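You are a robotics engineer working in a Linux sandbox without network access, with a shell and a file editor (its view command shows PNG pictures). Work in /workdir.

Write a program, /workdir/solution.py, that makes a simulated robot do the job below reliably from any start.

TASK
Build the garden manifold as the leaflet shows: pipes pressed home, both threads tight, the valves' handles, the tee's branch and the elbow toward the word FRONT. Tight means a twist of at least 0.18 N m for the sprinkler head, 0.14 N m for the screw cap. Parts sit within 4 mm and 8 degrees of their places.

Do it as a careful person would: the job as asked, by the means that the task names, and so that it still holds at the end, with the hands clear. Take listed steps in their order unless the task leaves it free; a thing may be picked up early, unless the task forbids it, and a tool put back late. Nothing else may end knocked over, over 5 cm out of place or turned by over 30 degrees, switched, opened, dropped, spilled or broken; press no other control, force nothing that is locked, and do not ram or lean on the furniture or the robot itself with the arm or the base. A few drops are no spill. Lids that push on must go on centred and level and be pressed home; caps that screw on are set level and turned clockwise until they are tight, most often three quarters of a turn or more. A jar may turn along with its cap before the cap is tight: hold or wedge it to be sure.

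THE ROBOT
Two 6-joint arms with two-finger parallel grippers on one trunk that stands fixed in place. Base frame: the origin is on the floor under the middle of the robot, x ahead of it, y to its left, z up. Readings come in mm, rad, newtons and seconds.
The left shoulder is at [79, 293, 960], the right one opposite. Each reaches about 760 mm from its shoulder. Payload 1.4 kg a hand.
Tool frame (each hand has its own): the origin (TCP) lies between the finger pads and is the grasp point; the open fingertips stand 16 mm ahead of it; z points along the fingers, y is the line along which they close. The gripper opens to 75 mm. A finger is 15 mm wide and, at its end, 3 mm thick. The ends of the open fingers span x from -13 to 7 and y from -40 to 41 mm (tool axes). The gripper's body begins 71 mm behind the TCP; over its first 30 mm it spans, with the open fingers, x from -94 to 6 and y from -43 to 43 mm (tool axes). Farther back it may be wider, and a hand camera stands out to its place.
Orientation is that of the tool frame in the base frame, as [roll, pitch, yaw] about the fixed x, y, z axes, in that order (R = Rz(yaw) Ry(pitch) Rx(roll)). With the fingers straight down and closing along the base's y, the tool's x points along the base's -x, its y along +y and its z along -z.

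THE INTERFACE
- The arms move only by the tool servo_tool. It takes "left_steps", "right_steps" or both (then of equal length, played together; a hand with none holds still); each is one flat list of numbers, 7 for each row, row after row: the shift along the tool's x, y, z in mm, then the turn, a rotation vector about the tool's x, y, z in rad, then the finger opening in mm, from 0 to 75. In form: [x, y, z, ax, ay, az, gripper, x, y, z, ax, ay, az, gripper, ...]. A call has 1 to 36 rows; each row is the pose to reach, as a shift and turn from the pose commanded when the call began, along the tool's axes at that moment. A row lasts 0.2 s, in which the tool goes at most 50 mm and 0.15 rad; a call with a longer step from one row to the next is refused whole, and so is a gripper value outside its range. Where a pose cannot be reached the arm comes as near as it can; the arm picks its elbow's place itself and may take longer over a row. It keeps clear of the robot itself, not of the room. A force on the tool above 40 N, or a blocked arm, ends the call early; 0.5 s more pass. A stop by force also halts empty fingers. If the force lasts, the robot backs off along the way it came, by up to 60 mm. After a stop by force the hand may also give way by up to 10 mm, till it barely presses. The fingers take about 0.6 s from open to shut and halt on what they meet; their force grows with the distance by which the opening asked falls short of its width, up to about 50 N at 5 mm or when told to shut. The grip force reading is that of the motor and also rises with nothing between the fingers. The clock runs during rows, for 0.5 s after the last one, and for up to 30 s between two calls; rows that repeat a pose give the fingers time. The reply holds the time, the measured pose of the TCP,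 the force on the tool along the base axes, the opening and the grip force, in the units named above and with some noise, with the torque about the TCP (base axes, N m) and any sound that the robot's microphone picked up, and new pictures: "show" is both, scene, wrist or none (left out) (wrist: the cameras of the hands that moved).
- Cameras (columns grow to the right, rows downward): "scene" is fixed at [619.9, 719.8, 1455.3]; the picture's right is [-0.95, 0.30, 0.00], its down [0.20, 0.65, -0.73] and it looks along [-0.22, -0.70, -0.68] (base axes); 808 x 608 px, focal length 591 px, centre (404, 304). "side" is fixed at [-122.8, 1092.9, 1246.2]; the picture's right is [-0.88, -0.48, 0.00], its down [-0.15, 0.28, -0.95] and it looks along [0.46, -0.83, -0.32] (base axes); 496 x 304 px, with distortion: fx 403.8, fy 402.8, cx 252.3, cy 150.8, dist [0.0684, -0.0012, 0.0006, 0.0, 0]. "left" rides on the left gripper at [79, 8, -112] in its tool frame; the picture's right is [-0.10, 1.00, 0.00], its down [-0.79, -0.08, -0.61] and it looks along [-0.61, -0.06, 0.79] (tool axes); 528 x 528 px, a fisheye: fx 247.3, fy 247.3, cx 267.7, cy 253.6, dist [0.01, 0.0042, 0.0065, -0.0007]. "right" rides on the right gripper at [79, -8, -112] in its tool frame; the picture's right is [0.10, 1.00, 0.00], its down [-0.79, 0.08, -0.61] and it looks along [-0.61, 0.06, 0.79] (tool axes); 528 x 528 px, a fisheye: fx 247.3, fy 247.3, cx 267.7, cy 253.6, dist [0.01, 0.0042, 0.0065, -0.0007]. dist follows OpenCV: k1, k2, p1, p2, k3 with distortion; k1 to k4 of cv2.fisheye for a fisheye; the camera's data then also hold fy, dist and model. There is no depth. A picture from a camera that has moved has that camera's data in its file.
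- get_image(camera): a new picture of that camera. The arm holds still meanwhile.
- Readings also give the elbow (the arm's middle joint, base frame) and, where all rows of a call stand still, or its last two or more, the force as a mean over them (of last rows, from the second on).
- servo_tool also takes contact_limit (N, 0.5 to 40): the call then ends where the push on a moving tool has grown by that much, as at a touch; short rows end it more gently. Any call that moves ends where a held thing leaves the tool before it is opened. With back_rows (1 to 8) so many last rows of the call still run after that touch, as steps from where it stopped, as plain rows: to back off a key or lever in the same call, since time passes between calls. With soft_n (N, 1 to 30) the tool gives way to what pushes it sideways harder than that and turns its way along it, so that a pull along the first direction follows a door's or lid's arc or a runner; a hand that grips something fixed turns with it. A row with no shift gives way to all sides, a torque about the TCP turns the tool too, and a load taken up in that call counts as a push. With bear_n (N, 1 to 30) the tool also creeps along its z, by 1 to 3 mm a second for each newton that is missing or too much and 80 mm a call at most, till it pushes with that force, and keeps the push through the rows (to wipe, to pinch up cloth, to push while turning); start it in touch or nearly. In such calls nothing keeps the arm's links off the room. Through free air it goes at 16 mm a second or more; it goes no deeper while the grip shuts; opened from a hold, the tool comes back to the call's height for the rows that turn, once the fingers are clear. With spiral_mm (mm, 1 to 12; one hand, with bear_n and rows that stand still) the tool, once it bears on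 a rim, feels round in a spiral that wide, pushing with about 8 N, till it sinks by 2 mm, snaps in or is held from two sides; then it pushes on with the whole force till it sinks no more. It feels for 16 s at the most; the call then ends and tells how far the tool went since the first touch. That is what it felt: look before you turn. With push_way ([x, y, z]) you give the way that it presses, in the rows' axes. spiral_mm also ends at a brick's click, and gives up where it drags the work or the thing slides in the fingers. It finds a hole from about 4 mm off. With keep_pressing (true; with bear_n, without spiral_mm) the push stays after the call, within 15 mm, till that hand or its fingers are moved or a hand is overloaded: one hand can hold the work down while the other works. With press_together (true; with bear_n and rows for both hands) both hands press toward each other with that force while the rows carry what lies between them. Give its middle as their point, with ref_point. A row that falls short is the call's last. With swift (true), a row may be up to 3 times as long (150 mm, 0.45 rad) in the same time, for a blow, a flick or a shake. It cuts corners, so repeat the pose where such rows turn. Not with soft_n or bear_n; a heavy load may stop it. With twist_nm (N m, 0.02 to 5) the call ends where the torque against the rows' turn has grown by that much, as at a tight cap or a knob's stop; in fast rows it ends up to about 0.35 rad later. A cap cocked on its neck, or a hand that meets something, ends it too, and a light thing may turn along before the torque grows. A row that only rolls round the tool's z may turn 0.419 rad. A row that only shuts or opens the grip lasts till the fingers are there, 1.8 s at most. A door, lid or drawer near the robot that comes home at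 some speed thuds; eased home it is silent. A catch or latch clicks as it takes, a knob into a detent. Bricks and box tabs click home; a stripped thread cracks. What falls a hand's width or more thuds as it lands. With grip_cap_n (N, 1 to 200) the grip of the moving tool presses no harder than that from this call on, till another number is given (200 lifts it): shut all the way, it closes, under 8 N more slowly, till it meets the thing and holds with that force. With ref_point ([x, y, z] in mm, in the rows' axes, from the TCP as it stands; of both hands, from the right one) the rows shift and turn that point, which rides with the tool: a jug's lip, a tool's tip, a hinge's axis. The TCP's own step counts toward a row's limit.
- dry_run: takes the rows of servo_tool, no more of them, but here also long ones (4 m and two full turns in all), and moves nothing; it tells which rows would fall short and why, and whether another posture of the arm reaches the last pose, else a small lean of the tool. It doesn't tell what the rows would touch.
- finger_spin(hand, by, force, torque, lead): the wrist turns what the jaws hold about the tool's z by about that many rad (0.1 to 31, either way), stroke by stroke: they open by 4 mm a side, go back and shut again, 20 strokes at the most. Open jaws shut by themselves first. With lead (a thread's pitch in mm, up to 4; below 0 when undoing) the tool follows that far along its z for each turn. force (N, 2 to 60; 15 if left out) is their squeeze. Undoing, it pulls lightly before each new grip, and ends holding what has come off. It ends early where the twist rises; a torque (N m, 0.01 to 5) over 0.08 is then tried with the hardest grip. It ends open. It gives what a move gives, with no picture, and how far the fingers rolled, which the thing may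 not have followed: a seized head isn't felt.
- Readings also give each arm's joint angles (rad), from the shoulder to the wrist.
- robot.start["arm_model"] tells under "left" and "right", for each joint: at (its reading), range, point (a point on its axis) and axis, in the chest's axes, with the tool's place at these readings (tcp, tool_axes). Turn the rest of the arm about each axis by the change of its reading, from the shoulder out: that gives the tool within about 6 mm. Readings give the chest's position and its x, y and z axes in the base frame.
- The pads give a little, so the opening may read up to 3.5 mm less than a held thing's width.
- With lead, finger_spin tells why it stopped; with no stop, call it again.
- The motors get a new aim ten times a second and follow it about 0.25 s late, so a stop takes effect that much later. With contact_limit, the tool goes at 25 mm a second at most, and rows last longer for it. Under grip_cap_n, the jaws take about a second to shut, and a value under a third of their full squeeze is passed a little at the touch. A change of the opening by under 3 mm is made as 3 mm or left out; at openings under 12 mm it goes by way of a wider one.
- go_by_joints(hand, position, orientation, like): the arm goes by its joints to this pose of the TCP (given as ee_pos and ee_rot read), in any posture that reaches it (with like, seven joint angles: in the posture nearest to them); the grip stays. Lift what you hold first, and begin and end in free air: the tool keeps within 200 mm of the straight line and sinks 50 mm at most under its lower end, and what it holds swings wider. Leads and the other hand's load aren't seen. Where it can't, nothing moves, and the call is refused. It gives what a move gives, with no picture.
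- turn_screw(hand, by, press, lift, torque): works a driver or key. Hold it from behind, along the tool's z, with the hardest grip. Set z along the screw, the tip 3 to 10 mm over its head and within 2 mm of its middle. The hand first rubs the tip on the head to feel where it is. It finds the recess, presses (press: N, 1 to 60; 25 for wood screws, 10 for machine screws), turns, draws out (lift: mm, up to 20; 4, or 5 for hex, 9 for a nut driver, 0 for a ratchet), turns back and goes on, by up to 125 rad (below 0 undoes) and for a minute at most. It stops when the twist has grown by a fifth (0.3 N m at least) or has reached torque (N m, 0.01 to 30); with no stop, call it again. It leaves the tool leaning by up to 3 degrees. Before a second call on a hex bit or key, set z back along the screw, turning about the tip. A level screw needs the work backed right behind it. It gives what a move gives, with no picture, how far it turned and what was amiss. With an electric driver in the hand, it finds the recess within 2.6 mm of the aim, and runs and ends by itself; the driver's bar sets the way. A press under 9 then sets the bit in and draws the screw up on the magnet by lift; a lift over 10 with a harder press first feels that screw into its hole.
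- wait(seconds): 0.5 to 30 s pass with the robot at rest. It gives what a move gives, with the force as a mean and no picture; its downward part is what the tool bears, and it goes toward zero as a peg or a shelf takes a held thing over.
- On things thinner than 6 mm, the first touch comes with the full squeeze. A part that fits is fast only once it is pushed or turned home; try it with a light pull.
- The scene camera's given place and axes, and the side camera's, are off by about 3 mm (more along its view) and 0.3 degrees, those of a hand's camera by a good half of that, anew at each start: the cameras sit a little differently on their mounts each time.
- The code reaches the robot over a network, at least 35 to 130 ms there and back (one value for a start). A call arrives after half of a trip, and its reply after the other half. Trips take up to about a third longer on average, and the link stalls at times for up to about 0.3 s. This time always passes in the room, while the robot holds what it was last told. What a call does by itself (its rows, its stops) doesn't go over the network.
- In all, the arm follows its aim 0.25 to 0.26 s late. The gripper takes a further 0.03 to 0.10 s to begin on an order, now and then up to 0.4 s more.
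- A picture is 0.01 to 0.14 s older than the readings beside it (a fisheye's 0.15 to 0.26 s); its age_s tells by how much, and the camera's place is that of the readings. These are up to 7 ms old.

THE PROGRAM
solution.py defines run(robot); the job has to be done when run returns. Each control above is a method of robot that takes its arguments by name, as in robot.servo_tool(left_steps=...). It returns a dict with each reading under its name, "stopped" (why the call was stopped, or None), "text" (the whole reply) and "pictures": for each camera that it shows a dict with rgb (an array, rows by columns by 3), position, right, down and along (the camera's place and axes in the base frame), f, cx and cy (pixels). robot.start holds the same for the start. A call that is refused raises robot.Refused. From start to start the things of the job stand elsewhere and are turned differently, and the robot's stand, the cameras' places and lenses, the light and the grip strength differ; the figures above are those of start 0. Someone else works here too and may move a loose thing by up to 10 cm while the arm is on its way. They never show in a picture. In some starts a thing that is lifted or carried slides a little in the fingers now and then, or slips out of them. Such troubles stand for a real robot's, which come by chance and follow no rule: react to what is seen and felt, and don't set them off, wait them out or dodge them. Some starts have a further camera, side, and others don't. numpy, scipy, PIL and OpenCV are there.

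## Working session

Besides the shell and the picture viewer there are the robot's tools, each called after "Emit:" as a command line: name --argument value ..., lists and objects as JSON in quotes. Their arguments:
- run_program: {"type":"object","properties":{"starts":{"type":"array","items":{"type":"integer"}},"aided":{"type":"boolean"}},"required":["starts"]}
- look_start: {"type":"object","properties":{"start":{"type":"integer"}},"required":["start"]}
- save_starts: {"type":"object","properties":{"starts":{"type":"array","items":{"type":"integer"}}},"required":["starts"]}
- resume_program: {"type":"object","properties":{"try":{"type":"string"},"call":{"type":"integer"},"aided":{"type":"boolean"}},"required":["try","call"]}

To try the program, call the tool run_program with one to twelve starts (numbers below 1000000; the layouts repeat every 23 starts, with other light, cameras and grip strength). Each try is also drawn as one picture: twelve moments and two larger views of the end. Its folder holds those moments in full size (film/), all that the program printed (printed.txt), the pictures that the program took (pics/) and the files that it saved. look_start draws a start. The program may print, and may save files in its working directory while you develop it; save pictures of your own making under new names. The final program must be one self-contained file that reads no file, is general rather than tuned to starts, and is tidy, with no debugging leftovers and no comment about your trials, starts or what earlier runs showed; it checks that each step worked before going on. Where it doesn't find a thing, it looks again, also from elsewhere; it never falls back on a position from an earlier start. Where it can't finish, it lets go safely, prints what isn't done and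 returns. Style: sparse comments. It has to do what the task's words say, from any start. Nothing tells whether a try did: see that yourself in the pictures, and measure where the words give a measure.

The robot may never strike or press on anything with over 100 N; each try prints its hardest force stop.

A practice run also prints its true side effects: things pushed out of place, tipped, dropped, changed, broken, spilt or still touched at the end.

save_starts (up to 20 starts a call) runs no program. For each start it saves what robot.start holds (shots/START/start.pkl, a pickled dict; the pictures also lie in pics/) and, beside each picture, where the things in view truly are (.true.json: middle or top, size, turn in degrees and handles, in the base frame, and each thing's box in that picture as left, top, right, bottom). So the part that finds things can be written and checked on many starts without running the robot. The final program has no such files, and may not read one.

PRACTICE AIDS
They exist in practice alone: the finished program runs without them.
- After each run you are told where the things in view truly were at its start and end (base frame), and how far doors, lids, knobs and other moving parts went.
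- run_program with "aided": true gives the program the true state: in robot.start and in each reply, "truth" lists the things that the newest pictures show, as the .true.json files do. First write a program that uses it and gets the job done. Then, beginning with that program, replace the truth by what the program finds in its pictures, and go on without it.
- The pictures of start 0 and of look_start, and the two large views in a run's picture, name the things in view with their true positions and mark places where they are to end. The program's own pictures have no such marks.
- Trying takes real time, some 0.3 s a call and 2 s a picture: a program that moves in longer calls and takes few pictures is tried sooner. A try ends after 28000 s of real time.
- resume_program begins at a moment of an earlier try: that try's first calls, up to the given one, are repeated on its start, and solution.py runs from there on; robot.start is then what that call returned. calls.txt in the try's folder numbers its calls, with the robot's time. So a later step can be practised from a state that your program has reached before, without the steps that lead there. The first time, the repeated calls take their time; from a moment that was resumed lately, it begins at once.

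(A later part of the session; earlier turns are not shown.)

```bash
cd /workdir; cat src/h_arm.py src/i_clear.py src/j_grips.py src/l_paths.py
```

```text
# ---------------------------------------------------------------- an arm

GIVE = 1 / np.array([80.0, 80, 80, 11, 11, 11]) + 1 / 450
BACKLASH = np.array([0.155, 0.03, 0.015, 0.005, 0.058, 0.03]) * DEG
DRIFT = spread(0.35, 0.09)
OPEN = 75.0


def read_pose(reply, hand):
    return pose(reply[hand + '_ee_pos'], Rotation.from_euler('xyz', reply[hand + '_ee_rot']).as_matrix())


class Arm:
    """Takes and gives true poses; its errors are part of the world's state."""

    def __init__(self, robot, world, hand):
        self.robot, self.world, self.hand = robot, world, hand
        self.q = solve_joints(hand, read_pose(robot.start, hand))[0]
        self.command, self.lash = self.q.copy(), np.zeros(6)
        self.gap, self.opening = robot.start[hand + '_finger_gap'], OPEN
        self.mount = inverse(read_pose(robot.start, hand)) @ View(robot.start['pictures'][hand]).T
        self.palette = self.view = self.stopped = None
        self.unsure, self.sounds, self.support = np.ones(6), '', {}
        # the joints' zero errors are taken to cancel at the tool where it points down
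        down = solve_joints(hand, pose([380, 250 * SIDES[hand], 880]) @ FINGERS_DOWN)[0]
        tie = np.vstack([np.eye(6), -jacobian(hand, down)[:3]])
        zero = np.array([0.4, 0.7, 0.4, 3, 2.5, 3]) * DEG
        slots = world.extend(tie @ [0, 0.5 * DEG, 0, 0, 0, 0], tie * zero ** 2 @ tie.T + np.diag([0] * 6 + [16] * 3))
        self.zero, self.base = slots[:6], slots[6:]
        self.sag = world.extend(np.array([0, 1.5, 1, 1.7, 2.4, 0]) * DEG, np.diag(np.array([0, 1, 1, 0.5, 0.5, 0]) * DEG) ** 2)
        self.drift = world.extend(np.zeros(6), DRIFT)
        self.seat = world.extend(np.zeros(6), spread((1.3, 1.3, 2.3), 0.18))
        self.T = self.true_pose(self.q, self.lash)
        world.arms[hand] = self

    def levers(self, q):
        """The hand's lever about each joint, in metres."""
        frames = links(self.hand, q)
        mass = (frames[6] @ [-44, 0, -90, 1])[..., :3]
        return np.stack([dot(frame[..., :3, k], np.cross(mass - frame[..., :3, 3], -UP))
                         for frame, k in zip(frames, JOINT_AXES)], -1) / 1000

    def errors(self, q, lash):
        return self.world.x[self.zero] + self.world.x[self.sag] * self.levers(q) - BACKLASH * lash

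    def true_pose(self, q, lash):
        x = self.world.x
        return nudged(shifted(links(self.hand, q + self.errors(q, lash))[6], x[self.base]), x[self.drift])

    def joints(self, T):
        """Readings at which the tool truly is at T, and the margin to the arm's limits."""
        x = self.world.x
        undone = pose(T[..., :3, 3] - x[self.base] - x[self.drift[:3]],
                      Rotation.from_rotvec(-x[self.drift[3:]]).as_matrix() @ T[..., :3, :3])
        q, margin = solve_joints(self.hand, undone)
        q = q - self.errors(q - x[self.zero], 0)
        inside = np.minimum(np.minimum(q - JOINT_LOW, JOINT_HIGH - q).min(-1), q[..., 2] - FOREARM_BEND - 0.2)
        return q, np.minimum(margin + 0.03, inside)

    def camera(self, T=None):
        step = self.world.x[self.seat]
        return (self.T if T is None else T) @ self.mount @ nudged(np.eye(4), step)

    def sensitivity(self, camera=False):
        S, A = np.zeros((6, len(self.world.x))), about(self.T[:3, 3])
        J = A @ jacobian(self.hand, self.q + self.world.x[self.zero])
        S[:, self.zero], S[:, self.sag], S[:3, self.base], S[:, self.drift] = J, J * self.levers(self.q), np.eye(3), A
        if camera:
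            T = self.camera()
            S[:, self.seat] = about(T[:3, 3]) @ both_axes(T)
        return S

    def hand_body(self):
        return Body('hand', gripper(round(self.gap)), self.T, self)

    def note(self, reply, passed=()):
        """Takes in the readings after a call that led through the joint angles passed."""
        q, world = solve_joints(self.hand, read_pose(reply, self.hand))[0], self.world
        path = np.diff(np.vstack([self.q, *passed, q]), axis=0)
        for step in path:
            self.lash = np.clip(self.lash + step / (0.1 * DEG), -1, 1)
        kept = np.exp(-(np.abs(path).sum(0) @ [500, 500, 400, 200, 150, 100]) / 80)
        world.x[self.drift] *= kept
        world.P[self.drift] *= kept
        world.P[:, self.drift] *= kept
        world.P[np.ix_(self.drift, self.drift)] += (1 - kept ** 2) * DRIFT
        self.q, self.gap = q, reply[self.hand + '_finger_gap']
        self.force = np.array(reply[self.hand + '_wrist_force'])
        self.torque = np.array(reply[self.hand + '_wrist_torque'])
        self.grip = reply[self.hand + '_grasp_force']
        world.refresh()

    def take_in(self, picture):
        view = View(picture)
        view.T = self.camera()
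        view.palette = self.palette = self.palette or Palette(view)
        return view

    def friction(self, q):
        """How far each joint trails its command while it moves."""
        band = np.array([0.24, 0.06, 0.40, 0.32, 0.31, 0.31])
        band[1] += 1.6 * abs(self.levers(q)[1])
        return band * DEG

    def lead(self, q, force):
        """How far the command has to lead each joint for the tool to push with this force."""
        return GIVE * (jacobian(self.hand, q)[:3].T @ force) / 1000

    def send(self, commands, passed=(), opening=None, look=False, **options):
        """Plays rows of commanded joint angles; returns whether the arm got through them."""
        opening = self.opening if opening is None else opening
        letting_go, self.opening = self.opening == 0 < opening, opening
        rows, stride = [self.command], 2.9 if options.get('swift') else 1.0
        for command in commands:
            step = offset(*links(self.hand, np.array([command, rows[-1]]))[6])
            rows += list(np.linspace(rows[-1], command, int(max(norm(step[:3]) / 44, norm(step[3:]) / 0.13) / stride) + 2)[1:])
        chunks = np.array_split(rows[1:] + rows[-1:] * (2 if look else 0), len(rows) // 34 + 1)
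        for chunk in chunks:
            steps = inverse(links(self.hand, self.command)[6]) @ links(self.hand, chunk)[6]
            rows = np.c_[steps[:, :3, 3], Rotation.from_matrix(steps[:, :3, :3]).as_rotvec(), [opening] * len(steps)]
            reply = self.robot.servo_tool(**{self.hand + '_steps': np.round(rows, 5).ravel().tolist()}, **options,
                                          **({'show': 'wrist'} if look and chunk is chunks[-1] else {}))
            self.command, self.stopped = chunk[-1], reply['stopped']
            self.sounds += ' ' + str(reply.get('heard', ''))
            if self.stopped:
                break
        self.note(reply, () if self.stopped else passed)
        if self.stopped or letting_go:
            self.command, self.unsure = self.q, np.ones(6)
        if look and self.stopped:
            self.look()
        elif look:
            self.view = self.take_in(reply['pictures'][self.hand])
            self.support = self.world.observe(self, self.view)
        return not self.stopped

    def look(self):
        stopped = self.stopped
        self.hold(rows=1, look=True)
        self.stopped = stopped

    def rows(self, path, pace, force=np.zeros(3)):
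        """Commands along a path of joint angles, ahead of it by the joints' friction and by a push."""
        rows, start = [], self.q
        way = np.clip((self.command - self.q - self.lead(self.q, force)) / self.friction(self.q), -1, 1)
        for end in path:
            step = offset(*links(self.hand, np.array([end, start]))[6])
            count = int(max(norm(step[:3]) / pace, max(norm(step[3:]), np.abs(end - start).max()) / 0.1)) + 1
            ahead = np.sign(end - start)
            way = ahead + (way - ahead) * np.exp(-np.abs(end - start) / (0.1 * DEG))
            rows += list(np.linspace(start, end, count + 1)[1:] + self.friction(end) * way + self.lead(end, force))
            start = end
        return np.array(rows), way

    def follow(self, path, pace=30.0, **options):
        """Moves through free air along a path of joint angles."""
        before, (rows, way) = self.q, self.rows(path, pace)
        if not self.send(np.vstack([rows, rows[-1]]), path[:-1], **options):
            return False
        # the true command is not reported, so it is inferred from where the joints come to rest
        band = self.friction(self.q)
        moved = (np.abs(way) > 0.9) & ((self.q - before) * way > 0.15 * DEG)
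        error = self.q + band * np.where(moved, way, np.clip((self.command - self.q) / band, -1.2, 1.2)) - self.command
        self.command = self.command + error * np.maximum(self.unsure, 0.3)
        self.unsure = np.where(moved, self.unsure / (1 + self.unsure), self.unsure)
        return True

    def line(self, *poses):
        """Joint angles along straight lines through the poses."""
        points, start = [], self.T
        for T in poses:
            step = offset(T, start)
            count = int(max(norm(step[:3]) / 12, norm(step[3:]) / 0.06)) + 1
            points += [nudged(start, step * k / count) for k in range(1, count + 1)]
            start = T
        return self.joints(np.array(points))[0]

    def go(self, *poses, **options):
        return self.follow(self.line(*poses), **options)

    def touch(self, *poses, force=0.0, pace=3.0, **options):
        """Moves slowly where the hand may meet something, and presses down with this force."""
        path = self.line(*poses)
        rows = self.rows(path, pace, -force * UP)[0]
        return self.send(np.vstack([rows, rows[-1]]), path[:-1], **options)

    def hold(self, opening=None, rows=2, **options):
        return self.send(np.array([self.command] * rows), opening=opening, **options)


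# ---------------------------------------------------------------- keeping clear of things

FAR = 25.0
FINGER_SKIN = Shape(block(FINGER, ROBOT)).skin(7)
PALM = [(x, y, -84, 17) for x in (-80, -56, -32, -8) for y in (-36, -12, 12, 36)]
WRIST = [(-44, 0, z, 40) for z in (-115, -145, -175)]
CAMERA = [(79, 0, -116, 26), (50, 0, -120, 22), (20, 0, -120, 22)]


def balls(points, radius=0.0):
    return np.c_[points, np.full(len(points), radius)]


def finger_balls(gap):
    finger = FINGER_SKIN + [0, gap / 2, 0]
    return balls(np.vstack([finger, finger * [1, -1, 1]]))


def hand_balls(gap):
    return np.vstack([finger_balls(gap), PALM, WRIST, CAMERA])


def carried(T, local):
    """Balls (x, y, z, radius) given in a frame, at each pose of that frame."""
    points = apply(T, local[:, :3])
    return np.concatenate([points, np.broadcast_to(local[:, 3:], points.shape[:-1] + (1,))], -1)


def forearm_balls(hand, q):
    elbow, wrist = (frame[..., :3, 3] for frame in links(hand, q)[2:4])
    points = np.stack([wrist + s * (elbow - wrist) for s in (0, 0.25, 0.5)], -2)
    return np.concatenate([points, np.full(points.shape[:-1] + (1,), 45.0)], -1)


def clearance(sets, bodies, floor=TABLE_Z):
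    """For each set of balls, the least distance to the bodies and the table, up to FAR."""
    points, radii = sets[..., :3].reshape(-1, 3), sets[..., 3].ravel()
    gaps = np.minimum(points[:, 2] - radii - floor, FAR)
    low, high = points.min(0, initial=np.inf), points.max(0, initial=-np.inf)
    for body in bodies:
        centre, half = body.centre, np.abs(body.T[:3, :3]) @ body.shape.half + FAR
        if (centre + half + 45 > low).all() and (centre - half - 45 < high).all():
            near = np.flatnonzero(points[:, 2] - radii < centre[2] + half[2])
            near = near[(np.abs(points[near] - centre) < half + radii[near, None]).all(1)]
            distance = body.shape.distances(apply(inverse(body.T), points[near])).min(1) - radii[near]
            gaps[near] = np.minimum(gaps[near], distance)
    return gaps.reshape(sets.shape[:-1]).min(-1, initial=FAR)


def surroundings(left, right):
    """Room kept for what stands behind and beside the two boards, and for the robot's trunk."""
    x, left, right = (left[0] + right[0]) / 2, left[1], right[1]
    behind = block([(x + dx, y, TABLE_Z + z) for dx, z in ((140, 0), (230, 260), (400, 260), (400, 0))
                    for y in (right + 130, left - 110)], UNKNOWN)
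    zones = [behind, box((x - 60, x + 200), (right - 400, right - 165), (TABLE_Z, TABLE_Z + 90), UNKNOWN),
             box((x + 100, x + 400), (left + 125, left + 400), (TABLE_Z, TABLE_Z + 350), UNKNOWN),
             box((-100, 125), (-400, 400), (0, 1020), UNKNOWN)]
    return [Body('surroundings', Shape(zone), np.eye(4)) for zone in zones]


# ---------------------------------------------------------------- ways to hold and to rest each part

ROUND, PLAY = 24, 16.0
EVERY_SPIN = tuple(range(0, 360, 15))


def zone(height, width, cost=0.0, spins=(0,), depths=(0, 7), frame=np.eye(4)):
    return frame @ pose([0, 0, height]), width, cost, spins, depths


def pipe_zones(*heights):
    return [zone(height, 2 * PIPE, 0.004 * height, depths=(0,)) for height in heights]


VALVE_ZONES = [zone(69, 2 * FITTING, 0.1, EVERY_SPIN, (3,)), zone(42, 37, 0.2, (90, 270), (5,))]
# each part's number of turns that look alike, and where the pads may take it
HOLDS = {
    'long pipe': (ROUND, pipe_zones(50, 68, 85, 100)),
    'short pipe': (ROUND, pipe_zones(44, 54, 66)),
    'stub pipe': (ROUND, pipe_zones(42, 50)),
    'blue valve': (1, VALVE_ZONES),
    'red valve': (1, VALVE_ZONES),
    'tee': (1, [zone(42, 2 * FITTING, 0, (90, 270), (0,)), zone(66, 2 * FITTING, 0.15, EVERY_SPIN, (3,))]),
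    'elbow': (1, [zone(24, 2 * FITTING, 0, (90, 270)), zone(27, 53.2, 0.8, (0, 180), (3,), pose([0, -13.2, 0])),
                  zone(29, 2 * FITTING, 1.0, (0, 180), (4,), pose([0, 0, 40]) @ turn(0, np.pi / 2))]),
    'adaptor': (6, [zone(28, 31, 0, (90,)), zone(11, 2 * FITTING, 0.5, (0, 15, 30, 45), (7,)),
                    zone(41, 19.4, 0.8, (0, 15, 30, 45), (10,))]),
    'hose tail': (ROUND, [zone(16, 2 * FITTING)]),
    'sprinkler head': (ROUND, [zone(10, 31.8, depths=(6, 9))]),
    'screw cap': (ROUND, [zone(10, 31.2, depths=(6, 9))]),
    'stop end': (ROUND, [zone(15, 2 * FITTING, depths=(2, 7))]),
    'washer': (ROUND, [zone(1.5, 31, depths=(10, 12.5))]),
}


REVERSIBLE = ('long pipe', 'short pipe', 'stub pipe', 'washer')
# how a part may come to lie (lean, and turn about its axis): steady ways, in which it may be set down, and others
STANDING, LYING, UPSIDE_DOWN = (0, 0), (90, 0), (180, 0)
VALVE_RESTS = [STANDING, (93, 15), (93, 165)], [UPSIDE_DOWN, (90, -90)]
RESTS = {
    'long pipe': ([STANDING, LYING], []),
    'short pipe': ([STANDING, LYING], []),
    'stub pipe': ([STANDING, LYING], []),
    'blue valve': VALVE_RESTS,
    'red valve': VALVE_RESTS,
    'tee': ([STANDING, LYING, (90, 180)], [UPSIDE_DOWN]),
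    'elbow': ([LYING, (90, 180)], [STANDING, (15, 90)]),
    'adaptor': ([STANDING, (85, 0)], [(112, 0), UPSIDE_DOWN]),
    'hose tail': ([STANDING, LYING], [(104, 0), UPSIDE_DOWN]),
    'sprinkler head': ([STANDING, (101, 0)], [(25, 0), (163, 0)]),
    'screw cap': ([STANDING, LYING], [(28, 0), (152, 0), UPSIDE_DOWN]),
    'stop end': ([STANDING, LYING], [(25, 0), UPSIDE_DOWN]),
    'washer': ([STANDING], []),
}


def resting(name, ways):
    """The part's poses on a level top at height 0, with its middle over the origin."""
    shape, poses = SHAPES[name], []
    for lean, spin in ways:
        T = turn(1, lean * DEG) @ turn(2, spin * DEG)
        poses.append(shifted(T, -np.r_[apply(T, shape.centre)[:2], apply(T, shape.points)[:, 2].min()]))
    return np.array(poses)


class Kind:
    """All grips that suit a part, as tool poses in its frame."""

    def __init__(self, name):
        self.shape, (order, zones) = SHAPES[name], HOLDS[name]
        self.round, self.alike = order == ROUND, turn(2, np.arange(order) * 2 * np.pi / order)
        if name in REVERSIBLE:
            self.alike = np.vstack([self.alike, self.alike @ pose(2 * self.shape.centre[2] * UP) @ turn(1, np.pi)])
        self.skin = balls(self.shape.skin(7))
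        itself, tilts = [Body(name, self.shape, np.eye(4))], np.arange(-135, 136, 7.5) * DEG
        grips, widths, costs = [], [], []
        for frame, width, cost, spins, depths in zones:
            for spin in spins:
                for depth in depths:
                    G = frame @ leaning(spin * DEG, tilts) @ pose([0, 0, -depth])
                    shut = clearance(carried(G, hand_balls(width + 3)), itself, -np.inf)
                    wide = clearance(carried(G @ pose([0, 0, -12]), hand_balls(width + PLAY)), itself, -np.inf)
                    palm = clearance(carried(G, np.array(PALM + CAMERA)), itself, -np.inf)
                    good = (shut > 1) & (wide > 2) & (palm > 5)
                    grips += list(G[good])
                    widths += [width] * good.sum()
                    costs += [cost + 0.01 * depth] * good.sum()
        self.grips, self.widths, self.costs = np.array(grips), np.array(widths), np.array(costs)

    def squared(self, T):
        """T with a round part turned about its axis so that its y axis lies level."""
        across = np.cross(UP, T[:3, 2])
        if not self.round or norm(across) < 0.15:
            return T
        return pose(T[:3, 3], np.column_stack([np.cross(unit(across), T[:3, 2]), unit(across), T[:3, 2]]))


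kind_of = lru_cache(None)(Kind)


# ---------------------------------------------------------------- ways through the room

LEVERS = np.array([500, 500, 420, 240, 170, 90])


def bearing(arm, point):
    x, y, _ = point - shoulder(arm.hand)
    return np.arctan2(y, x)


def room(arm, q, local, obstacles):
    """Clearance of the forearm and of the balls on the tool at these joint angles."""
    return np.minimum(clearance(carried(arm.true_pose(q, 0), local), obstacles),
                      clearance(forearm_balls(arm.hand, q), obstacles))


def path_to(arm, goal, local, obstacles, edge):
    """A short clear path of joint angles to the goal, which keeps beyond x = edge where it can."""
    nodes = [arm.q, goal]
    ends, spare = arm.true_pose(np.array(nodes), 0), room(arm, np.array(nodes), local, obstacles)
    for T in ends:
        heading = bearing(arm, T[:3, 3])
        outward = turn(2, heading)[:3, 0]
        stops = [shifted(T @ pose([0, 0, -back]), rise * UP) for back in (0, 45) for rise in (15, 50, 100, 160, 230)]
        stops += [pose(shoulder(arm.hand) + 400 * outward + rise * UP) @ leaning(heading, 0.6) for rise in (0, 70, 140)]
        for stop in stops:
            q, margin = arm.joints(shifted(stop, -np.arange(0, 200, 20)[:, None] * outward))
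            nodes += list(q[margin > 0.04][:1])
    nodes = np.array(nodes)
    lengths = norm((nodes[:, None] - nodes) * LEVERS)
    costs, tried = lengths + 30, set()
    while True:
        total, before = dijkstra(costs, indices=1, return_predecessors=True)
        if np.isinf(total[0]):
            raise Trouble('no clear way for the %s arm' % arm.hand)
        route = [0]
        while route[-1] != 1:
            route.append(before[route[-1]])
        untried = [(i, j) for i, j in zip(route, route[1:]) if (i, j) not in tried]
        if not untried:
            return nodes[route[1:]]
        for i, j in untried:
            q = np.linspace(nodes[i], nodes[j], int(lengths[i, j] / 14) + 3)[1:-1]
            places = arm.true_pose(q, 0)[:, :3, 3]
            needed = np.minimum((spare - 1.5 + 0.15 * norm(places[:, None] - ends[:, :3, 3])).min(1), 16)
            clear = (room(arm, q, local, obstacles) >= needed).all()
            costs[i, j] = costs[j, i] = costs[i, j] * (1 + 2 * np.mean(places[:, 0] < edge)) if clear else np.inf
            tried |= {(i, j), (j, i)}
```

```bash
cd /workdir; cat src/k_find.py
```

```text
# ---------------------------------------------------------------- finding things

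BACKDROP = (WOOD, PLANK, UNKNOWN)
WAYS = 16


class Clues:
    """A picture's edges at half size, by their direction and by the material within; known things are left blank."""

    def __init__(self, view, known):
        self.view, self.made = view, {}
        image = cv2.GaussianBlur(np.log(view.rgb + 25), (0, 0), 0.8)
        gx, gy = cv2.Sobel(image, cv2.CV_32F, 1, 0) / 8, cv2.Sobel(image, cv2.CV_32F, 0, 1) / 8
        xx, xy, yy = dot(gx, gx), dot(gx, gy), dot(gy, gy)
        self.angles = np.arange(WAYS) * 2 * np.pi / WAYS
        self.energy = xx + yy + 1e-9
        self.edges = [np.float32(np.maximum(np.cos(2 * a) * (xx - yy) + np.sin(2 * a) * 2 * xy, 0) / self.energy) ** 2
                      for a in self.angles[:WAYS // 2]]
        grid = np.stack(np.meshgrid(*(np.arange(0, n, 2.0) for n in view.size)), -1)
        material = cast(known + view.hands, view.eye, view.rays(grid.reshape(-1, 2)))[2].reshape(grid.shape[:2])
        self.clear = view.inside(grid) & np.isin(material, BACKDROP)
        self.colours = view.palette.index(view.rgb)

    def suits(self, material):
        return self.view.palette.table[:, material][self.colours]

    def patches(self, materials):
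        """Where the colours suit one of the materials and an edge is near."""
        suits = cv2.blur(np.max([self.suits(m) for m in materials], 0) ** 0.5, (5, 5))
        return (suits * cv2.dilate(self.energy / (self.energy + 0.04 ** 2), np.ones((21, 21))))[::2, ::2]

    def maps(self, material):
        if material not in self.made:
            suits = self.suits(material)
            within, beyond, maps = 0.08 + 0.92 * suits ** 0.4, 0.3 + 0.7 * (1 - 0.8 * suits) ** 0.5, []
            sharp = self.energy / (self.energy + (0.02 if material == WHITE else 0.04) ** 2)
            for k, angle in enumerate(self.angles):
                step = np.round(2.3 * np.array([np.sin(angle), np.cos(angle)])).astype(int)
                edges = (sharp * self.edges[k % len(self.edges)]
                         * np.roll(within, step, (0, 1)) * np.roll(beyond, -step, (0, 1)))
                maps.append(cv2.blur(cv2.dilate(edges, np.ones((5, 5))), (5, 5))[::2, ::2])
            self.made[material] = (np.array(maps, np.float32) - 0.3) * self.clear
        return self.made[material]


class Templates:
    """A thing's outline from all sides, as points, normals, materials and length."""
    COUNT, POINTS = 240, 56

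    def __init__(self, name):
        self.shape, self.made = SHAPES[name], {}
        self.materials = sorted(set(self.shape.material) - {HOLE, UNKNOWN})
        k = np.arange(self.COUNT) + 0.5
        self.sides = turn(2, 2.39996 * k) @ turn(1, np.arccos(1 - 2 * k / self.COUNT))
        self.view = View(dict(right=(1, 0, 0), down=(0, -1, 0), along=-UP, position=220 * UP, f=300, cx=150, cy=150,
                              rgb=np.zeros((300, 300, 3))))

    def make(self, side):
        if side not in self.made:
            body = Body('', self.shape, inverse(self.sides[side]) @ pose(-self.shape.centre))
            outline = Outline(self.view, [body], [body], 2.0)
            outline.keep(outline.inner < HOLE)
            run = np.cumsum(outline.length)
            k = np.searchsorted(run, (np.arange(self.POINTS) + 0.5) / self.POINTS * run[-1])
            self.made[side] = np.c_[outline.local[k], outline.normals[k] @ [[1, 0, 0], [0, -1, 0]] @ body.T[:3, :3],
                                    np.searchsorted(self.materials, outline.inner[k]), np.full(len(k), run[-1])]
        return self.made[side]

    def scores(self, clues, poses, shifts):
        """How well each pose, moved by each of its shifts, matches the picture's edges."""
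        view, maps = clues.view, np.stack([clues.maps(m) for m in self.materials])
        eyes = apply(inverse(poses), view.eye[None])[:, 0] - self.shape.centre
        rows = np.array([self.make(side) for side in (eyes @ self.sides[:, :3, 2].T).argmax(1)])
        points = apply(poses, rows[..., :3])
        pixels = view.project(points)
        slopes = np.stack([view.project(points + axis) - pixels for axis in np.eye(3)], -1)
        normals = (slopes @ (rows[..., 3:6] @ np.swapaxes(poses[:, :3, :3], 1, 2))[..., None])[..., 0]
        way = np.round(np.arctan2(normals[..., 1], normals[..., 0]) * WAYS / (2 * np.pi)).astype(int) % WAYS
        index = (rows[..., 6].astype(int) * WAYS + way)[..., None].astype(np.int32)
        for axis, size in ((1, maps.shape[2]), (0, maps.shape[3])):
            place = np.float32(slopes[:, :, axis] / 2) @ np.float32(np.swapaxes(shifts, 1, 2))
            index = index * size + np.clip(place + np.float32(pixels[..., axis, None] / 2 + 0.5), 0, size - 1).astype(np.int32)
        return maps.ravel()[index].mean(1) * np.sqrt(rows[:, :1, 7])


templates_of = lru_cache(None)(Templates)


def top_height(points, known):
    """Height of the table or board under each point."""
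    height = np.full(points.shape[:-1], TABLE_Z)
    for body in known:
        for (x0, x1), (y0, y1), (_, z) in SLABS.get(body.name, ()):
            x, y = np.moveaxis((points[..., :2] - body.T[:2, 3]) @ body.T[:2, :2], -1, 0)
            height[(x > x0) & (x < x1) & (y > y0) & (y < y1)] = TABLE_Z + z
    return height


STEP, TILE = 3.0, 42.0


def guesses(name, clues, known, area, count):
    """The best matching poses of a part that rests within the area (two corners), found tile by tile."""
    templates, shape, poses = templates_of(name), SHAPES[name], []
    for T in resting(name, sum(RESTS[name], [])):
        order = HOLDS[name][0] if abs(T[2, 2]) > 0.99 else 1
        turns = 1 if order == ROUND else int(np.pi / order * norm(apply(T, shape.points)[:, :2]).max() / STEP) + 1
        poses += list(turn(2, np.arange(turns) * 2 * np.pi / order / turns) @ T)
    poses = np.array(poses)
    points, middles = apply(poses, shape.points), apply(poses, shape.centre[None])[:, 0, 2]
    levels = 8 * np.unique(np.round(middles / 8 + 0.5))[:, None, None] * UP
    feet = np.take_along_axis(points, np.argsort(points[..., 2] + np.arange(points.shape[1]) % 4 * 6, 1)[:, :24, None], 1)
    tile = np.stack(np.meshgrid(*[np.arange(-TILE / 2, TILE / 2, STEP)] * 2, 0), -1).reshape(-1, 3)
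    span = int((TILE + 2 * shape.radius) / 3) + 3
    around = 1.5 * np.stack(np.meshgrid(*[np.arange(-span, span + 1)] * 2, 0, indexing='ij'), -1).reshape(-1, 3)
    under = np.int32(np.round((tile[:, None] + feet[:, None])[..., :2] / 1.5) + span) @ np.int32([2 * span + 1, 1])
    patches, found = [c.patches(templates.materials) for c in clues], []
    for x, y in product(*(np.arange(low + TILE / 2, high + TILE / 2, TILE) for low, high in zip(*area))):
        middle, seen, votes = np.array([x, y, TABLE_Z]), [], 0
        for c, patch in zip(clues, patches):
            pixels = c.view.project(middle + tile + levels) / 2
            clear = sample(np.float32(c.clear), pixels)
            if clear.max() > 0.5 and norm(c.view.eye - middle) < 380:
                seen.append(c)
                votes = votes + clear * (sample(patch, pixels) - 0.25)
        if np.max(votes) > 0:
            lift = (top_height(middle + around, known)[under] - feet[:, None, :, 2]).max(-1) - TABLE_Z
            shifts = tile + lift[..., None] * UP
            scores = sum(templates.scores(c, shifted(poses, middle), shifts) for c in seen) / np.sqrt(len(seen))
            found += [(scores[k].max(), shifted(poses[k], middle + shifts[k, scores[k].argmax()]))
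                      for k in np.argsort(-scores.max(1))[:40]]
    chosen = []
    for _, T in sorted(found, key=lambda f: -f[0]):
        near = [U for U in chosen if norm(apply(T, shape.centre) - apply(U, shape.centre)) < 5 * STEP]
        if len(near) < 4 and all(likeness(name, T, U) < np.cos(25 * DEG) for U in near):
            chosen.append(T)
        if len(chosen) == count:
            break
    return chosen


def likeness(name, T, U):
    """Cosine of the angle by which two poses of a thing look different."""
    axis = T[:3, 2] @ U[:3, 2]
    if HOLDS[name][0] == 1:
        return min(axis, T[:3, 1] @ U[:3, 1])
    return abs(axis) if name in REVERSIBLE else axis


def refine(body, views, known, covariance):
    """Fits the body's pose to the edges in the pictures; covariance is that of its first guess, about its middle."""
    frame = pose(body.centre) @ pose(rotation=body.T[:3, :3])
    local, step, A = inverse(frame) @ body.T, np.zeros(6), about(body.centre)
    for sigma in (3.0, 1.8, 1.1):
        outlines = [(view, Outline(view, [body], [body] + known + view.hands)) for view in views]
        matches = [Matches(view, outline, np.ceil(2 * sigma)) for view, outline in outlines if len(outline.owner)]
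        for _ in range(3):
            H = np.linalg.inv(covariance)
            g = -H @ step
            for match in matches:
                pixels, rows = twist_rows(match.view, match.outline)
                way, trust = match.residuals(pixels, sigma)
                J, weights = rows @ A, trust * match.outline.length / 3 / sigma ** 2
                H, g = H + J.T @ (J * weights[:, None]), g + J.T @ (weights * way)
            step = step + np.linalg.solve(H, g)
            body.T = nudged(frame, step) @ local


def evidence(body, views, known):
    """How much the pictures speak for the body, by its outline and its colours, and that outline's length."""
    total = seen = 0.0
    for view in views:
        among = [body] + known + view.hands
        outline = Outline(view, [body], among)
        if not len(outline.owner):
            continue
        support, length = Matches(view, outline, 2).support(body)
        total, seen = total + (support - 0.2) * length, seen + length
        grid = np.stack(np.meshgrid(*map(np.arange, outline.pixels.min(0), outline.pixels.max(0), [2, 2])), -1)
        grid = grid[view.inside(grid)]
        _, owner, material = cast(among, view.eye, view.rays(grid))
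        suits = view.palette.suits(sample(view.rgb, grid), material) ** 0.3
        for m in set(material[owner == 0]) - {HOLE, UNKNOWN}:
            own = suits[(owner == 0) & (material == m)]
            total += 6 * np.sqrt(len(own)) * (min(own.mean(), 0.75) - 0.62)
    return total, seen


def overlap(body, other):
    """Share of the body that lies within the other; pegs, on which parts stand, don't count."""
    if norm(body.centre - other.centre) > body.shape.radius + other.shape.radius or other.name.endswith('board'):
        return 0.0
    return np.mean(other.shape.distances(apply(inverse(other.T) @ body.T, body.shape.core)).min(1) < 0)


# how far a thing may be from where it was guessed, and the handicap of a fit with that freedom
FREEDOMS = (spread((3, 3, 0.7), (1.5, 1.5, 10)), 0.0), (spread(3, 10), 0.04)


def find(names, views, known, area):
    """Looks for things of these names (one for each entry); returns those found, the surest first."""
    known, wanted, found, candidates = list(known), list(names), [], []

    def judged(body, near, handicap):
        total, length = evidence(body, near, known)
        body.sureness = total / (length + 40)
        return total - handicap * length, body, near, handicap, len(found)

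    clues = [Clues(view, known) for view in views]
    for name in dict.fromkeys(names):
        for T, (covariance, handicap) in product(guesses(name, clues, known, area, 8 + 4 * names.count(name)), FREEDOMS):
            body = Body(name, SHAPES[name], T)
            near = [view for view in views if view.may_show(body)]
            refine(body, near, known, covariance)
            candidates.append(judged(body, near, handicap))
    while candidates and wanted:
        candidates.sort(key=lambda c: c[0])
        _, body, near, handicap, among = candidates.pop()
        if body.name not in wanted or any(overlap(body, other) > 0.1 for other in known):
            continue
        if among < len(found):
            candidates.append(judged(body, near, handicap))
        else:
            found.append(body)
            known.append(body)
            wanted.remove(body.name)
    return found


def find_slab(name, view, area, height, tilt):
    """Finds a board or the header by its colour against the table; it may seem off by this height and tilt."""
    (_, x), (_, y), (_, z) = SLABS[name][0]
    grid = np.stack(np.meshgrid(np.arange(-x - 21, x + 24, 6), np.arange(-y - 21, y + 24, 6), z / 2), -1).reshape(-1, 3)
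    beyond = (np.abs(grid[:, :2]) - [x, y]).max(1)
    random = np.random.default_rng(0)
    chosen = random.permutation(np.flatnonzero(beyond > -24))[:500]
    grid, signs = grid[chosen], -np.sign(beyond[chosen])
    own = view.palette.suits(view.rgb, PLANK if name == 'header' else WOOD)
    mask = cv2.GaussianBlur(own ** 0.3 - view.palette.suits(view.rgb, TABLE) ** 0.3, (0, 0), 1.5)
    steps, results = np.array([15, 15, height, tilt * DEG, tilt * DEG, 10 * DEG]), []
    for yaw in (-150, -90, -30):
        tries = np.c_[random.uniform(*area, (2000, 2)), np.zeros((2000, 3)), random.normal(yaw, 25, 2000) * DEG]
        for k in range(18):
            poses = pose(tries[:, :3] + TABLE_Z * UP) @ turn(0, tries[:, 3]) @ turn(1, tries[:, 4]) @ turn(2, tries[:, 5])
            pixels = view.project(apply(poses, grid))
            scores = (sample(mask, pixels) * view.inside(pixels)) @ signs / len(signs)
            scores -= 0.002 * norm(tries[:, 2:5] / steps[2:5]) ** 2
            best = np.argsort(-scores)[:20]
            tries = np.repeat(tries[best], 15, 0) + random.normal(size=(300, 6)) * steps * 0.86 ** k
        results.append((scores[best[0]], poses[best[0]]))
    score, T = max(results, key=lambda result: result[0])
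    T = T @ turn(2, np.pi * (T[0, 1] < 0))
    bodies = [Body(name, SHAPES[name], T @ turn(2, angle)) for angle in (0, np.pi)[:1 + (name == 'header')]]
    for body in bodies:
        refine(body, [view], [], spread((5, 5, min(height, 5)), (min(tilt, 1.5), min(tilt, 1.5), 2)))
        body.sureness = score
    return max(bodies, key=lambda body: evidence(body, [view], [])[0])
```

```bash
cd /workdir; cat src/m_cell.py src/n_routes.py src/o_joints.py; cat t8.py
```

```text
# ---------------------------------------------------------------- the work place: moving about and looking

FITTINGS = ['screw cap', 'adaptor', 'blue valve', 'red valve', 'tee', 'washer', 'sprinkler head', 'hose tail', 'elbow',
            'stop end']
PIPES = ['long pipe'] * 2 + ['short pipe'] * 2 + ['stub pipe'] * 3
GAZE = np.array([-0.17, 0, 0.985])


def around(point, half):
    return np.array([point[:2] - half, point[:2] + half])


class Cell:
    """Both arms and all that is known of the things before them."""

    def __init__(self, robot):
        self.world = World()
        self.arms = [Arm(robot, self.world, hand) for hand in SIDES]
        self.parts = [Body(name, SHAPES[name], np.eye(4)) for name in FITTINGS + PIPES]
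        self.slabs = {name: Body(name, SHAPES[name], np.eye(4)) for name in SLABS}
        self.header, self.zones, self.spots, self.parked = self.slabs['header'], [], [], set()
        self.table = np.array([[230.0, -650], [680, 650]])

    def other(self, arm):
        return self.arms[arm is self.arms[0]]

    def held(self, arm):
        return next((part for part in self.parts if part.holder is arm), None)

    def loose(self):
        return [part for part in self.parts if part in self.world.bodies and not part.holder]

    def obstacles(self, *but):
        return [body for body in self.world.bodies if body not in but and not isinstance(body.holder, Arm)] + self.zones

    def load(self, arm, opening=None):
        """Balls that cover the hand and what it holds."""
        part = self.held(arm)
        if part:
            return np.vstack([hand_balls(arm.gap), carried(inverse(arm.T) @ part.T, kind_of(part.name).skin)])
        return np.vstack([hand_balls(arm.gap), hand_balls(opening or arm.gap)])

    def travel(self, arm, T, opening=None, look=False, alone=True):
        """Takes the tool to T by a clear way; the other arm first makes room if this one is to be alone."""
        if alone:
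            self.park(self.other(arm))
        goal, margin = arm.joints(T)
        if margin < 0:
            raise Trouble('out of reach of the %s arm' % arm.hand)
        obstacles = self.obstacles() + [self.other(arm).hand_body()]
        path = path_to(arm, goal, self.load(arm, opening), obstacles, self.table[0, 0] + 25 if self.held(arm) else 0)
        self.parked.discard(arm)
        if not arm.follow(path, opening=opening, look=look):
            raise Trouble('the %s arm was stopped on its way' % arm.hand)

    def park(self, arm):
        if arm not in self.parked:
            self.travel(arm, pose([270, 450 * SIDES[arm.hand], 1030]) @ leaning(0, 10 * DEG), alone=False)
            self.parked.add(arm)

    def lookout(self, arm, point, swing, tilt, distance):
        """A pose from which the hand's camera has the point in plain view, if there is one."""
        far, tilts = (a.ravel() for a in np.meshgrid(distance + np.arange(0, 150, 20), tilt + np.arange(0, 0.8, 0.08),
                                                     indexing='ij'))
        T = leaning(bearing(arm, point) + swing, tilts)
        T = shifted(T, point - far[:, None] * (T[:, :3, :3] @ GAZE) - (T @ arm.mount)[:, :3, 3])
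        q, margin = arm.joints(T)
        obstacles = self.obstacles() + [self.other(arm).hand_body()]
        for k in np.flatnonzero(margin > 0.1):
            if room(arm, q[k:k + 1], self.load(arm, OPEN), obstacles) > 16:
                return T[k]

    def look_at(self, shots):
        """Pictures of places, each given as point, swing, tilt and distance."""
        taken = []
        for point, *how in shots:
            for arm in sorted(self.arms, key=lambda arm: norm(point - shoulder(arm.hand))):
                T = self.lookout(arm, point, *how)
                if T is not None:
                    self.travel(arm, T, None if self.held(arm) else OPEN, look=True, alone=point[1] * SIDES[arm.hand] < 150)
                    base = min((b for b in self.slabs.values() if b in self.world.bodies), key=lambda b: norm(b.centre - point))
                    taken.append((arm.view, base, inverse(base.T)))
                    break
        return [view.moved(base.T @ then) for view, base, then in taken]

    def sight(self, arm, body, seen):
        """Takes in a board or the header as found in the arm's last picture."""
        if body not in self.world.bodies:
            flat = pose([*seen.T[:2, 3], TABLE_Z]) @ turn(2, np.arctan2(seen.T[1, 0], seen.T[0, 0]))
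            self.world.put(body, flat, spread((60, 60, 0.3), (0.15, 0.15, 20)))
        self.world.measure(arm, body, seen.T)
        self.world.observe(arm, arm.view)

    def find_boards(self):
        names = ['pipe board', 'fittings board']
        for x, y, z in ((370, 330, 1000), (350, 400, 1030), (400, 280, 1020), (320, 350, 980)):
            seen = []
            for arm in self.arms:
                side = SIDES[arm.hand]
                self.travel(arm, pose([x, y * side, z]) @ leaning(0, 10 * DEG), OPEN, look=True, alone=False)
                seen.append([find_slab(name, arm.view, around(np.array([470, 370 * side]), 170), 10, 3.5) for name in names])
            pair = max([seen[0][0], seen[1][1]], [seen[0][1], seen[1][0]], key=lambda pair: sum(b.sureness for b in pair))
            if min(board.sureness for board in pair) > 0.5:
                break
        else:
            raise Trouble('the two boards were not found')
        for arm, board in zip(self.arms, pair):
            self.sight(arm, self.slabs[board.name], board)
        left, right = (self.slabs[board.name].T[:3, 3] for board in pair)
        self.table = np.array([[(left[0] + right[0]) / 2 - 168, right[1] - 185], [(left[0] + right[0]) / 2 + 160, left[1] + 190]])
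        self.zones = surroundings(left, right)

    def find_header(self):
        """Finds the header with each hand in turn, and free spots on the table before it."""
        area = np.array([[self.table[0, 0] + 80, -150], [self.table[1, 0] - 40, 170]])
        if self.header.slots is not None:
            area = around(self.header.T[:3, 3], 110)
        self.world.forget(self.header)
        self.zones.append(Body('room', Shape(box(area[:, 0], area[:, 1] + [-170, 170], (TABLE_Z, self.summit()), UNKNOWN)), np.eye(4)))
        try:
            for arm in self.arms:
                for swing in (0.5, 0.2, 0.8):
                    T = self.lookout(arm, np.r_[area.mean(0), TABLE_Z], swing * SIDES[arm.hand], 0.3, 340)
                    if T is not None:
                        self.travel(arm, T, None if self.held(arm) else OPEN, look=True)
                        seen = find_slab('header', arm.view, area, 5, 1.5)
                        if seen.sureness > 0.35 and (self.header not in self.world.bodies or seen.T[:3, 0] @ self.header.T[:3, 0] > 0):
                            self.sight(arm, self.header, seen)
                            self.spots = self.spots or self.free_spots(arm.view)
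                            break
        finally:
            self.zones.pop()
        if self.header not in self.world.bodies:
            raise Trouble('the header was not found')

    def summit(self):
        return max([TABLE_Z + 95] + [apply(p.T, p.shape.points)[:, 2].max() for p in self.parts if isinstance(p.holder, Body)])

    def free_spots(self, view):
        ring = np.array([(x, y, 0) for x in range(-30, 31, 10) for y in range(-30, 31, 10)])
        spots = [np.array([x, y, TABLE_Z]) for x in self.table[0, 0] + np.array([45, 85, 130]) for y in range(-140, 211, 70)]
        return [spot for spot in spots if view.inside(view.project(spot + ring)).all()
                and np.mean(view.palette.suits(sample(view.rgb, view.project(spot + ring)), TABLE) > 0.03) > 0.8]

    def search(self, parts, area):
        """Looks for these parts within the area, and closer at those it is not sure of; returns the ones not found."""
        parts, area, inspected = list(parts), np.clip(area, *self.table), []
        for part in parts:
            self.world.forget(part)
        top = TABLE_Z + BOARD_TOP + 2 * max(part.shape.half.max() for part in parts)
        self.zones.append(Body('room', Shape(box(*area.T, (TABLE_Z, top), UNKNOWN)), np.eye(4)))
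        try:
            xs, ys = (np.linspace(low, high, 2 * max(2, round((high - low) / 140)) + 1)[1::2] for low, high in area.T)
            views = self.look_at([(np.array([x, y, TABLE_Z + 20]), 0.3 * (-1) ** (i + j), 0.1 + 0.2 * (x > xs[0]), 200)
                                  for j, y in enumerate(ys) for i, x in enumerate(xs[::(-1) ** j])])
            for _ in range(5):
                doubtful = []
                for body in find([part.name for part in parts], views, self.world.bodies, area):
                    plain = body.T[2, 2] > 0.99 and body.T[2, 3] > TABLE_Z + 5 and body.sureness > 0.25
                    if plain or (body.sureness > 0.1 and any(norm(body.centre - point) < 30 for point in inspected)):
                        part = next(part for part in parts if part.name == body.name)
                        self.world.put(part, body.T, about_middle(body, spread((1.5, 1.5, 0.7), (2, 2, 3))))
                        parts.remove(part)
                    elif all(norm(body.centre - point) >= 30 for point in inspected):
                        doubtful.append(body.centre)
                if not doubtful:
                    break
                inspected += doubtful
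                views += self.look_at([(point, swing, 0.45, 160) for point in doubtful for swing in (-0.8, 0.8)])
        finally:
            self.zones.pop()
        return parts

    def search_boards(self):
        for name, names in (('pipe board', PIPES), ('fittings board', FITTINGS)):
            board = self.slabs[name]
            half = np.abs(board.T[:2, :2]) @ board.shape.half[:2] + (45, 85)
            self.search([part for part in self.parts if part.name in names and not part.holder], around(board.T[:3, 3], half))


# ---------------------------------------------------------------- routes of a part from hand to hand

BACK, LIFT, HOP = 32.0, 30.0, 1.5
SPINS = turn(2, np.radians(EVERY_SPIN))
TIPS = np.array([(*corner, 0) for corner in FINGER[[0, 1, 2]]] + PALM + CAMERA)


class Grips:
    """The grips to choose from; the last may be one that a hand has already."""

    def __init__(self, part):
        kind, self.part = kind_of(part.name), part
        self.tools, self.widths, self.costs = kind.grips, kind.widths, kind.costs
        self.slack = np.zeros(len(self.costs))
        if isinstance(part.holder, Arm):
            self.tools = np.vstack([self.tools, [inverse(part.T) @ part.holder.T]])
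            self.widths, self.costs = np.r_[self.widths, part.holder.gap + 1], np.r_[self.costs, np.inf]
            self.slack = np.r_[self.slack, 1]


class Station:
    """A place for a part, with the cost of holding it there by each arm, in each pose, with each grip."""

    def __init__(self, cell, grips, poses, lift=LIFT, work=0.0, extra=0.0):
        self.cell, self.grips, self.poses, self.lift, self.work, self.extra = cell, grips, poses, lift, work, extra
        self.tools = poses[:, None] @ grips.tools
        self.cost = np.full((2,) + self.tools.shape[:2], np.inf)
        self.play = np.zeros(self.cost.shape)
        up = self.tools[..., 2, :]
        lowest = (up[..., :3] @ TIPS[:, :3].T - TIPS[:, 3]).min(-1) + up[..., 3]
        fair = (lowest > TABLE_Z - 1) & (np.abs(up[..., 1]) < 0.75) & (up[..., 2] < -0.3)
        tools, slack = self.tools[fair], np.broadcast_to(grips.slack, fair.shape)[fair]
        tilt = np.arccos(np.clip(-tools[:, 2, 2], -1, 1))
        for cost, arm in zip(self.cost, cell.arms):
            q, margins = arm.joints(np.array([tools, tools @ pose([0, 0, -BACK]), shifted(tools, lift * UP)]))
            margin, reach = margins.min(0) + 0.04 * slack, norm(tools[:, :2, 3] - shoulder(arm.hand)[:2])
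            cost[fair] = np.where(margin > 0.06, 0.04 / np.maximum(margin, 0.06) + 0.1 * q[0, :, 4] ** 2 + 0.04 * q[0, :, 5] ** 2
                                  + (0.3 + 0.5 * work) * tilt ** 2 + 0.5 * tools[:, 2, 1] ** 2
                                  + (0.2 + 0.8 * work) * (reach / 600) ** 4, np.inf)
        self.best = self.cost.min(1)

    def check(self, side, k, grip):
        """Adds the cost of tight room to one choice; returns whether that had been done before."""
        if self.play[side, k, grip]:
            return True
        arm, tool, width = self.cell.arms[side], self.tools[k, grip], self.grips.widths[grip]
        obstacles = self.cell.obstacles(self.grips.part)
        backed = tool @ pose(np.outer([0, -0.2, -0.5, -1], BACK * UP))
        raised = shifted(tool, np.outer([0.5, 1], self.lift * UP))
        q = arm.joints(np.vstack([backed, raised]))[0]
        wide = min(room(arm, q, np.array(PALM + WRIST + CAMERA), obstacles).min() - 3,
                   clearance(carried(raised, finger_balls(width)), obstacles).min() + 2)
        options = []
        for play, cost in ((PLAY, 0.0), (PLAY / 2, 0.4)):
            fingers = carried(backed, finger_balls(width + play))
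            gap = min(wide, clearance(fingers, obstacles).min()) + 1.5 * self.grips.slack[grip]
            options.append((cost + 0.8 * np.exp(-gap / 3) if gap > 0.5 else np.inf, play))
        cost, self.play[side, k, grip] = min(options)
        self.cost[side, k, grip] += cost
        self.best[side, grip] = self.cost[side, :, grip].min()
        return False

    def choose(self, side, grip):
        return side, self.cost[side, :, grip].argmin(), grip


def resting_stations(cell, grips):
    """Stations on the free spots of the table."""
    name, stations = grips.part.name, []
    kind, ways, obstacles = kind_of(name), RESTS[name][0], cell.obstacles(grips.part)
    for spot, (way, T) in product(cell.spots, zip(ways, resting(name, ways))):
        steady = way == STANDING or HOLDS[name][0] == 1
        yaws = np.arange(0, 360 / (HOLDS[name][0] if way == STANDING else 1 + (name in REVERSIBLE)), 30)
        poses = shifted(turn(2, yaws * DEG) @ T, spot)
        gaps = clearance(carried(poses, kind.skin), obstacles, -np.inf)
        for U in poses[(gaps > 20) & (apply(poses, kind.skin[:, :3])[..., 0].min(1) > cell.table[0, 0] + 22)]:
            stations.append(Station(cell, grips, U @ kind.alike, extra=HOP + 0.8 * (not steady)))
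    return stations


def plan(cell, part, goal):
    """The cheapest route to the goal: its cost, and for each station on it the arm, the pose and the grip."""
    grips, kind, holder = Grips(part), kind_of(part.name), part.holder
    end = Station(cell, grips, goal.seat() @ (SPINS if HOLDS[part.name][0] > 1 else SPINS[:1]), goal.depth + 14, 1.0)
    start = None if holder else Station(cell, grips, kind.squared(part.T) @ kind.alike)
    rests = None
    for _ in range(4000):
        togo, via = end.best, np.full(end.best.shape, -1)
        if rests:
            there = np.array([rest.best for rest in rests])
            for _ in range(3):
                onward = (there + grips.costs + togo).min((1, 2)) + [rest.extra for rest in rests]
                through = there + onward[:, None, None]
                via, togo = np.where(through.min(0) < togo, through.argmin(0), via), np.minimum(through.min(0), togo)
        route, station = [], start
        choice = (cell.arms.index(holder), len(grips.costs) - 1) if holder else None
        cost = togo[choice] if holder else (start.best + grips.costs + togo).min()
        if rests is None and cost > HOP + 1.2:
            rests = resting_stations(cell, grips)
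            continue
        while station is not end and np.isfinite(cost):
            if station:
                choice = np.unravel_index((station.best + grips.costs + togo).argmin(), togo.shape)
                route.append((station, station.choose(*choice)))
            station = end if via[choice] < 0 else rests[via[choice]]
            route.append((station, station.choose(*choice)))
        if all([station.check(*choice) for station, choice in route]):
            return cost, route
    return np.inf, []


# ---------------------------------------------------------------- the leaflet

# the parts in the order of fitting, each with its outlet, counted from the brass end
LEAFLET = [('screw cap', 4), ('long pipe', 0), ('short pipe', 1), ('short pipe', 2), ('long pipe', 3),
           ('adaptor', 0), ('blue valve', 1), ('red valve', 2), ('tee', 3), ('washer', 0), ('sprinkler head', 0),
           ('stub pipe', 1), ('stub pipe', 2), ('stub pipe', 3), ('hose tail', 1), ('elbow', 2), ('stop end', 3)]
# how far a part goes past the mouth of what takes it
DEPTHS = {'screw cap': 11.8, 'washer': 13.7, 'sprinkler head': 10.7}


class Goal:
    """Where a part belongs: on the header's outlet or on the part below it."""

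    def __init__(self, header, name, outlet, below):
        self.header, self.name, self.depth = header, name, DEPTHS.get(name, 22.3)
        self.parent = below or header
        self.mouth = (0, 0, 2 * below.shape.half[2]) if below else (OUTLETS[outlet], 0, 93.1 if outlet == 4 else SOCKET_TOP)

    def seat(self):
        return pose(apply(self.parent.T, self.mouth), self.header.T[:3, :3]) @ pose(-self.depth * UP)
from t2 import *
class FakeRobot:
    def __init__(s,st): s.start=st
def make(s):
    st=pickle.load(open(f'shots/{s%23}/start.pkl','rb')); c=Cell(FakeRobot(st)); B=truth_bodies([l['truth'] for l in L[s]]); known=[b for b in B if b.name in SLABS]
    for b in known: c.world.put(c.slabs[b.name],b.T,spread(1,1))
    left,right=c.slabs['pipe board'].T[:3,3],c.slabs['fittings board'].T[:3,3]; c.zones=surroundings(left,right)
    c.table=np.array([[(left[0]+right[0])/2-168,right[1]-185],[(left[0]+right[0])/2+160,left[1]+190]])
    c.spots=[np.array([x,y,TABLE_Z]) for x in c.table[0,0]+np.array([45,85,130]) for y in range(-140,211,70)]
    f=f'v/found{s}.pkl'
    if not os.path.exists(f):
        F=[]
        for side in (0,1):
            p=c.slabs[['pipe board','fittings board'][side]].T[:2,3]; F+=find(FIT if side else PIP,views(s,[side,2+side,4+side,6+side]),known,(p-[190,190],p+[190,220]))
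        pickle.dump([(b.name,b.T,b.sureness) for b in F],open(f,'wb'))
    for n,T,su in pickle.load(open(f,'rb')):
        p=next(p for p in c.parts if p.name==n and p not in c.world.bodies); u=min([u for u in B if u.name==n],key=lambda u:norm(u.T[:3,3]-T[:3,3]))
        if n in('adaptor','stop end') and (norm(u.centre-apply(T,u.shape.centre))>5 or abs(u.T[2,2]-T[2,2])>.3): T=u.T
        c.world.put(p,T,spread(1,1))
    return c
def describe(c,route):
    o=[]
    for st,(side,k,g) in route:
        T=st.tools[k,g]; P=st.poses[k]; o.append('%s%d'%('LR'[side],np.degrees(np.arccos(-T[2,2])))+('@%d'%norm(T[:2,3]-shoulder(c.arms[side].hand)[:2]) if st.work else '')+('' if P[2,2]>.98 else '_'))
    return ' '.join(o)
if __name__=='__main__':
  for s in map(int,sys.argv[1].split(',')):
    c=make(s); tops={}; out=[]; t=time.time()
    for n,o in LEAFLET:
        g=Goal(c.header,n,o,tops.get(o)); P=[(plan(c,p,g),p) for p in c.loose() if p.name==n]; (cost,route),p=min(P,key=lambda x:x[0][0])
        out.append('%s %.1f %s'%(n[:4],cost,describe(c,route)) if cost>float(sys.argv[2]) else ''); c.world.put(p,g.seat(),spread(1,1),g.parent)
        if n!='washer': tops[o]=p
    print(s%23,'%.0fs'%(time.time()-t),'; '.join(x for x in out if x),flush=True)
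```

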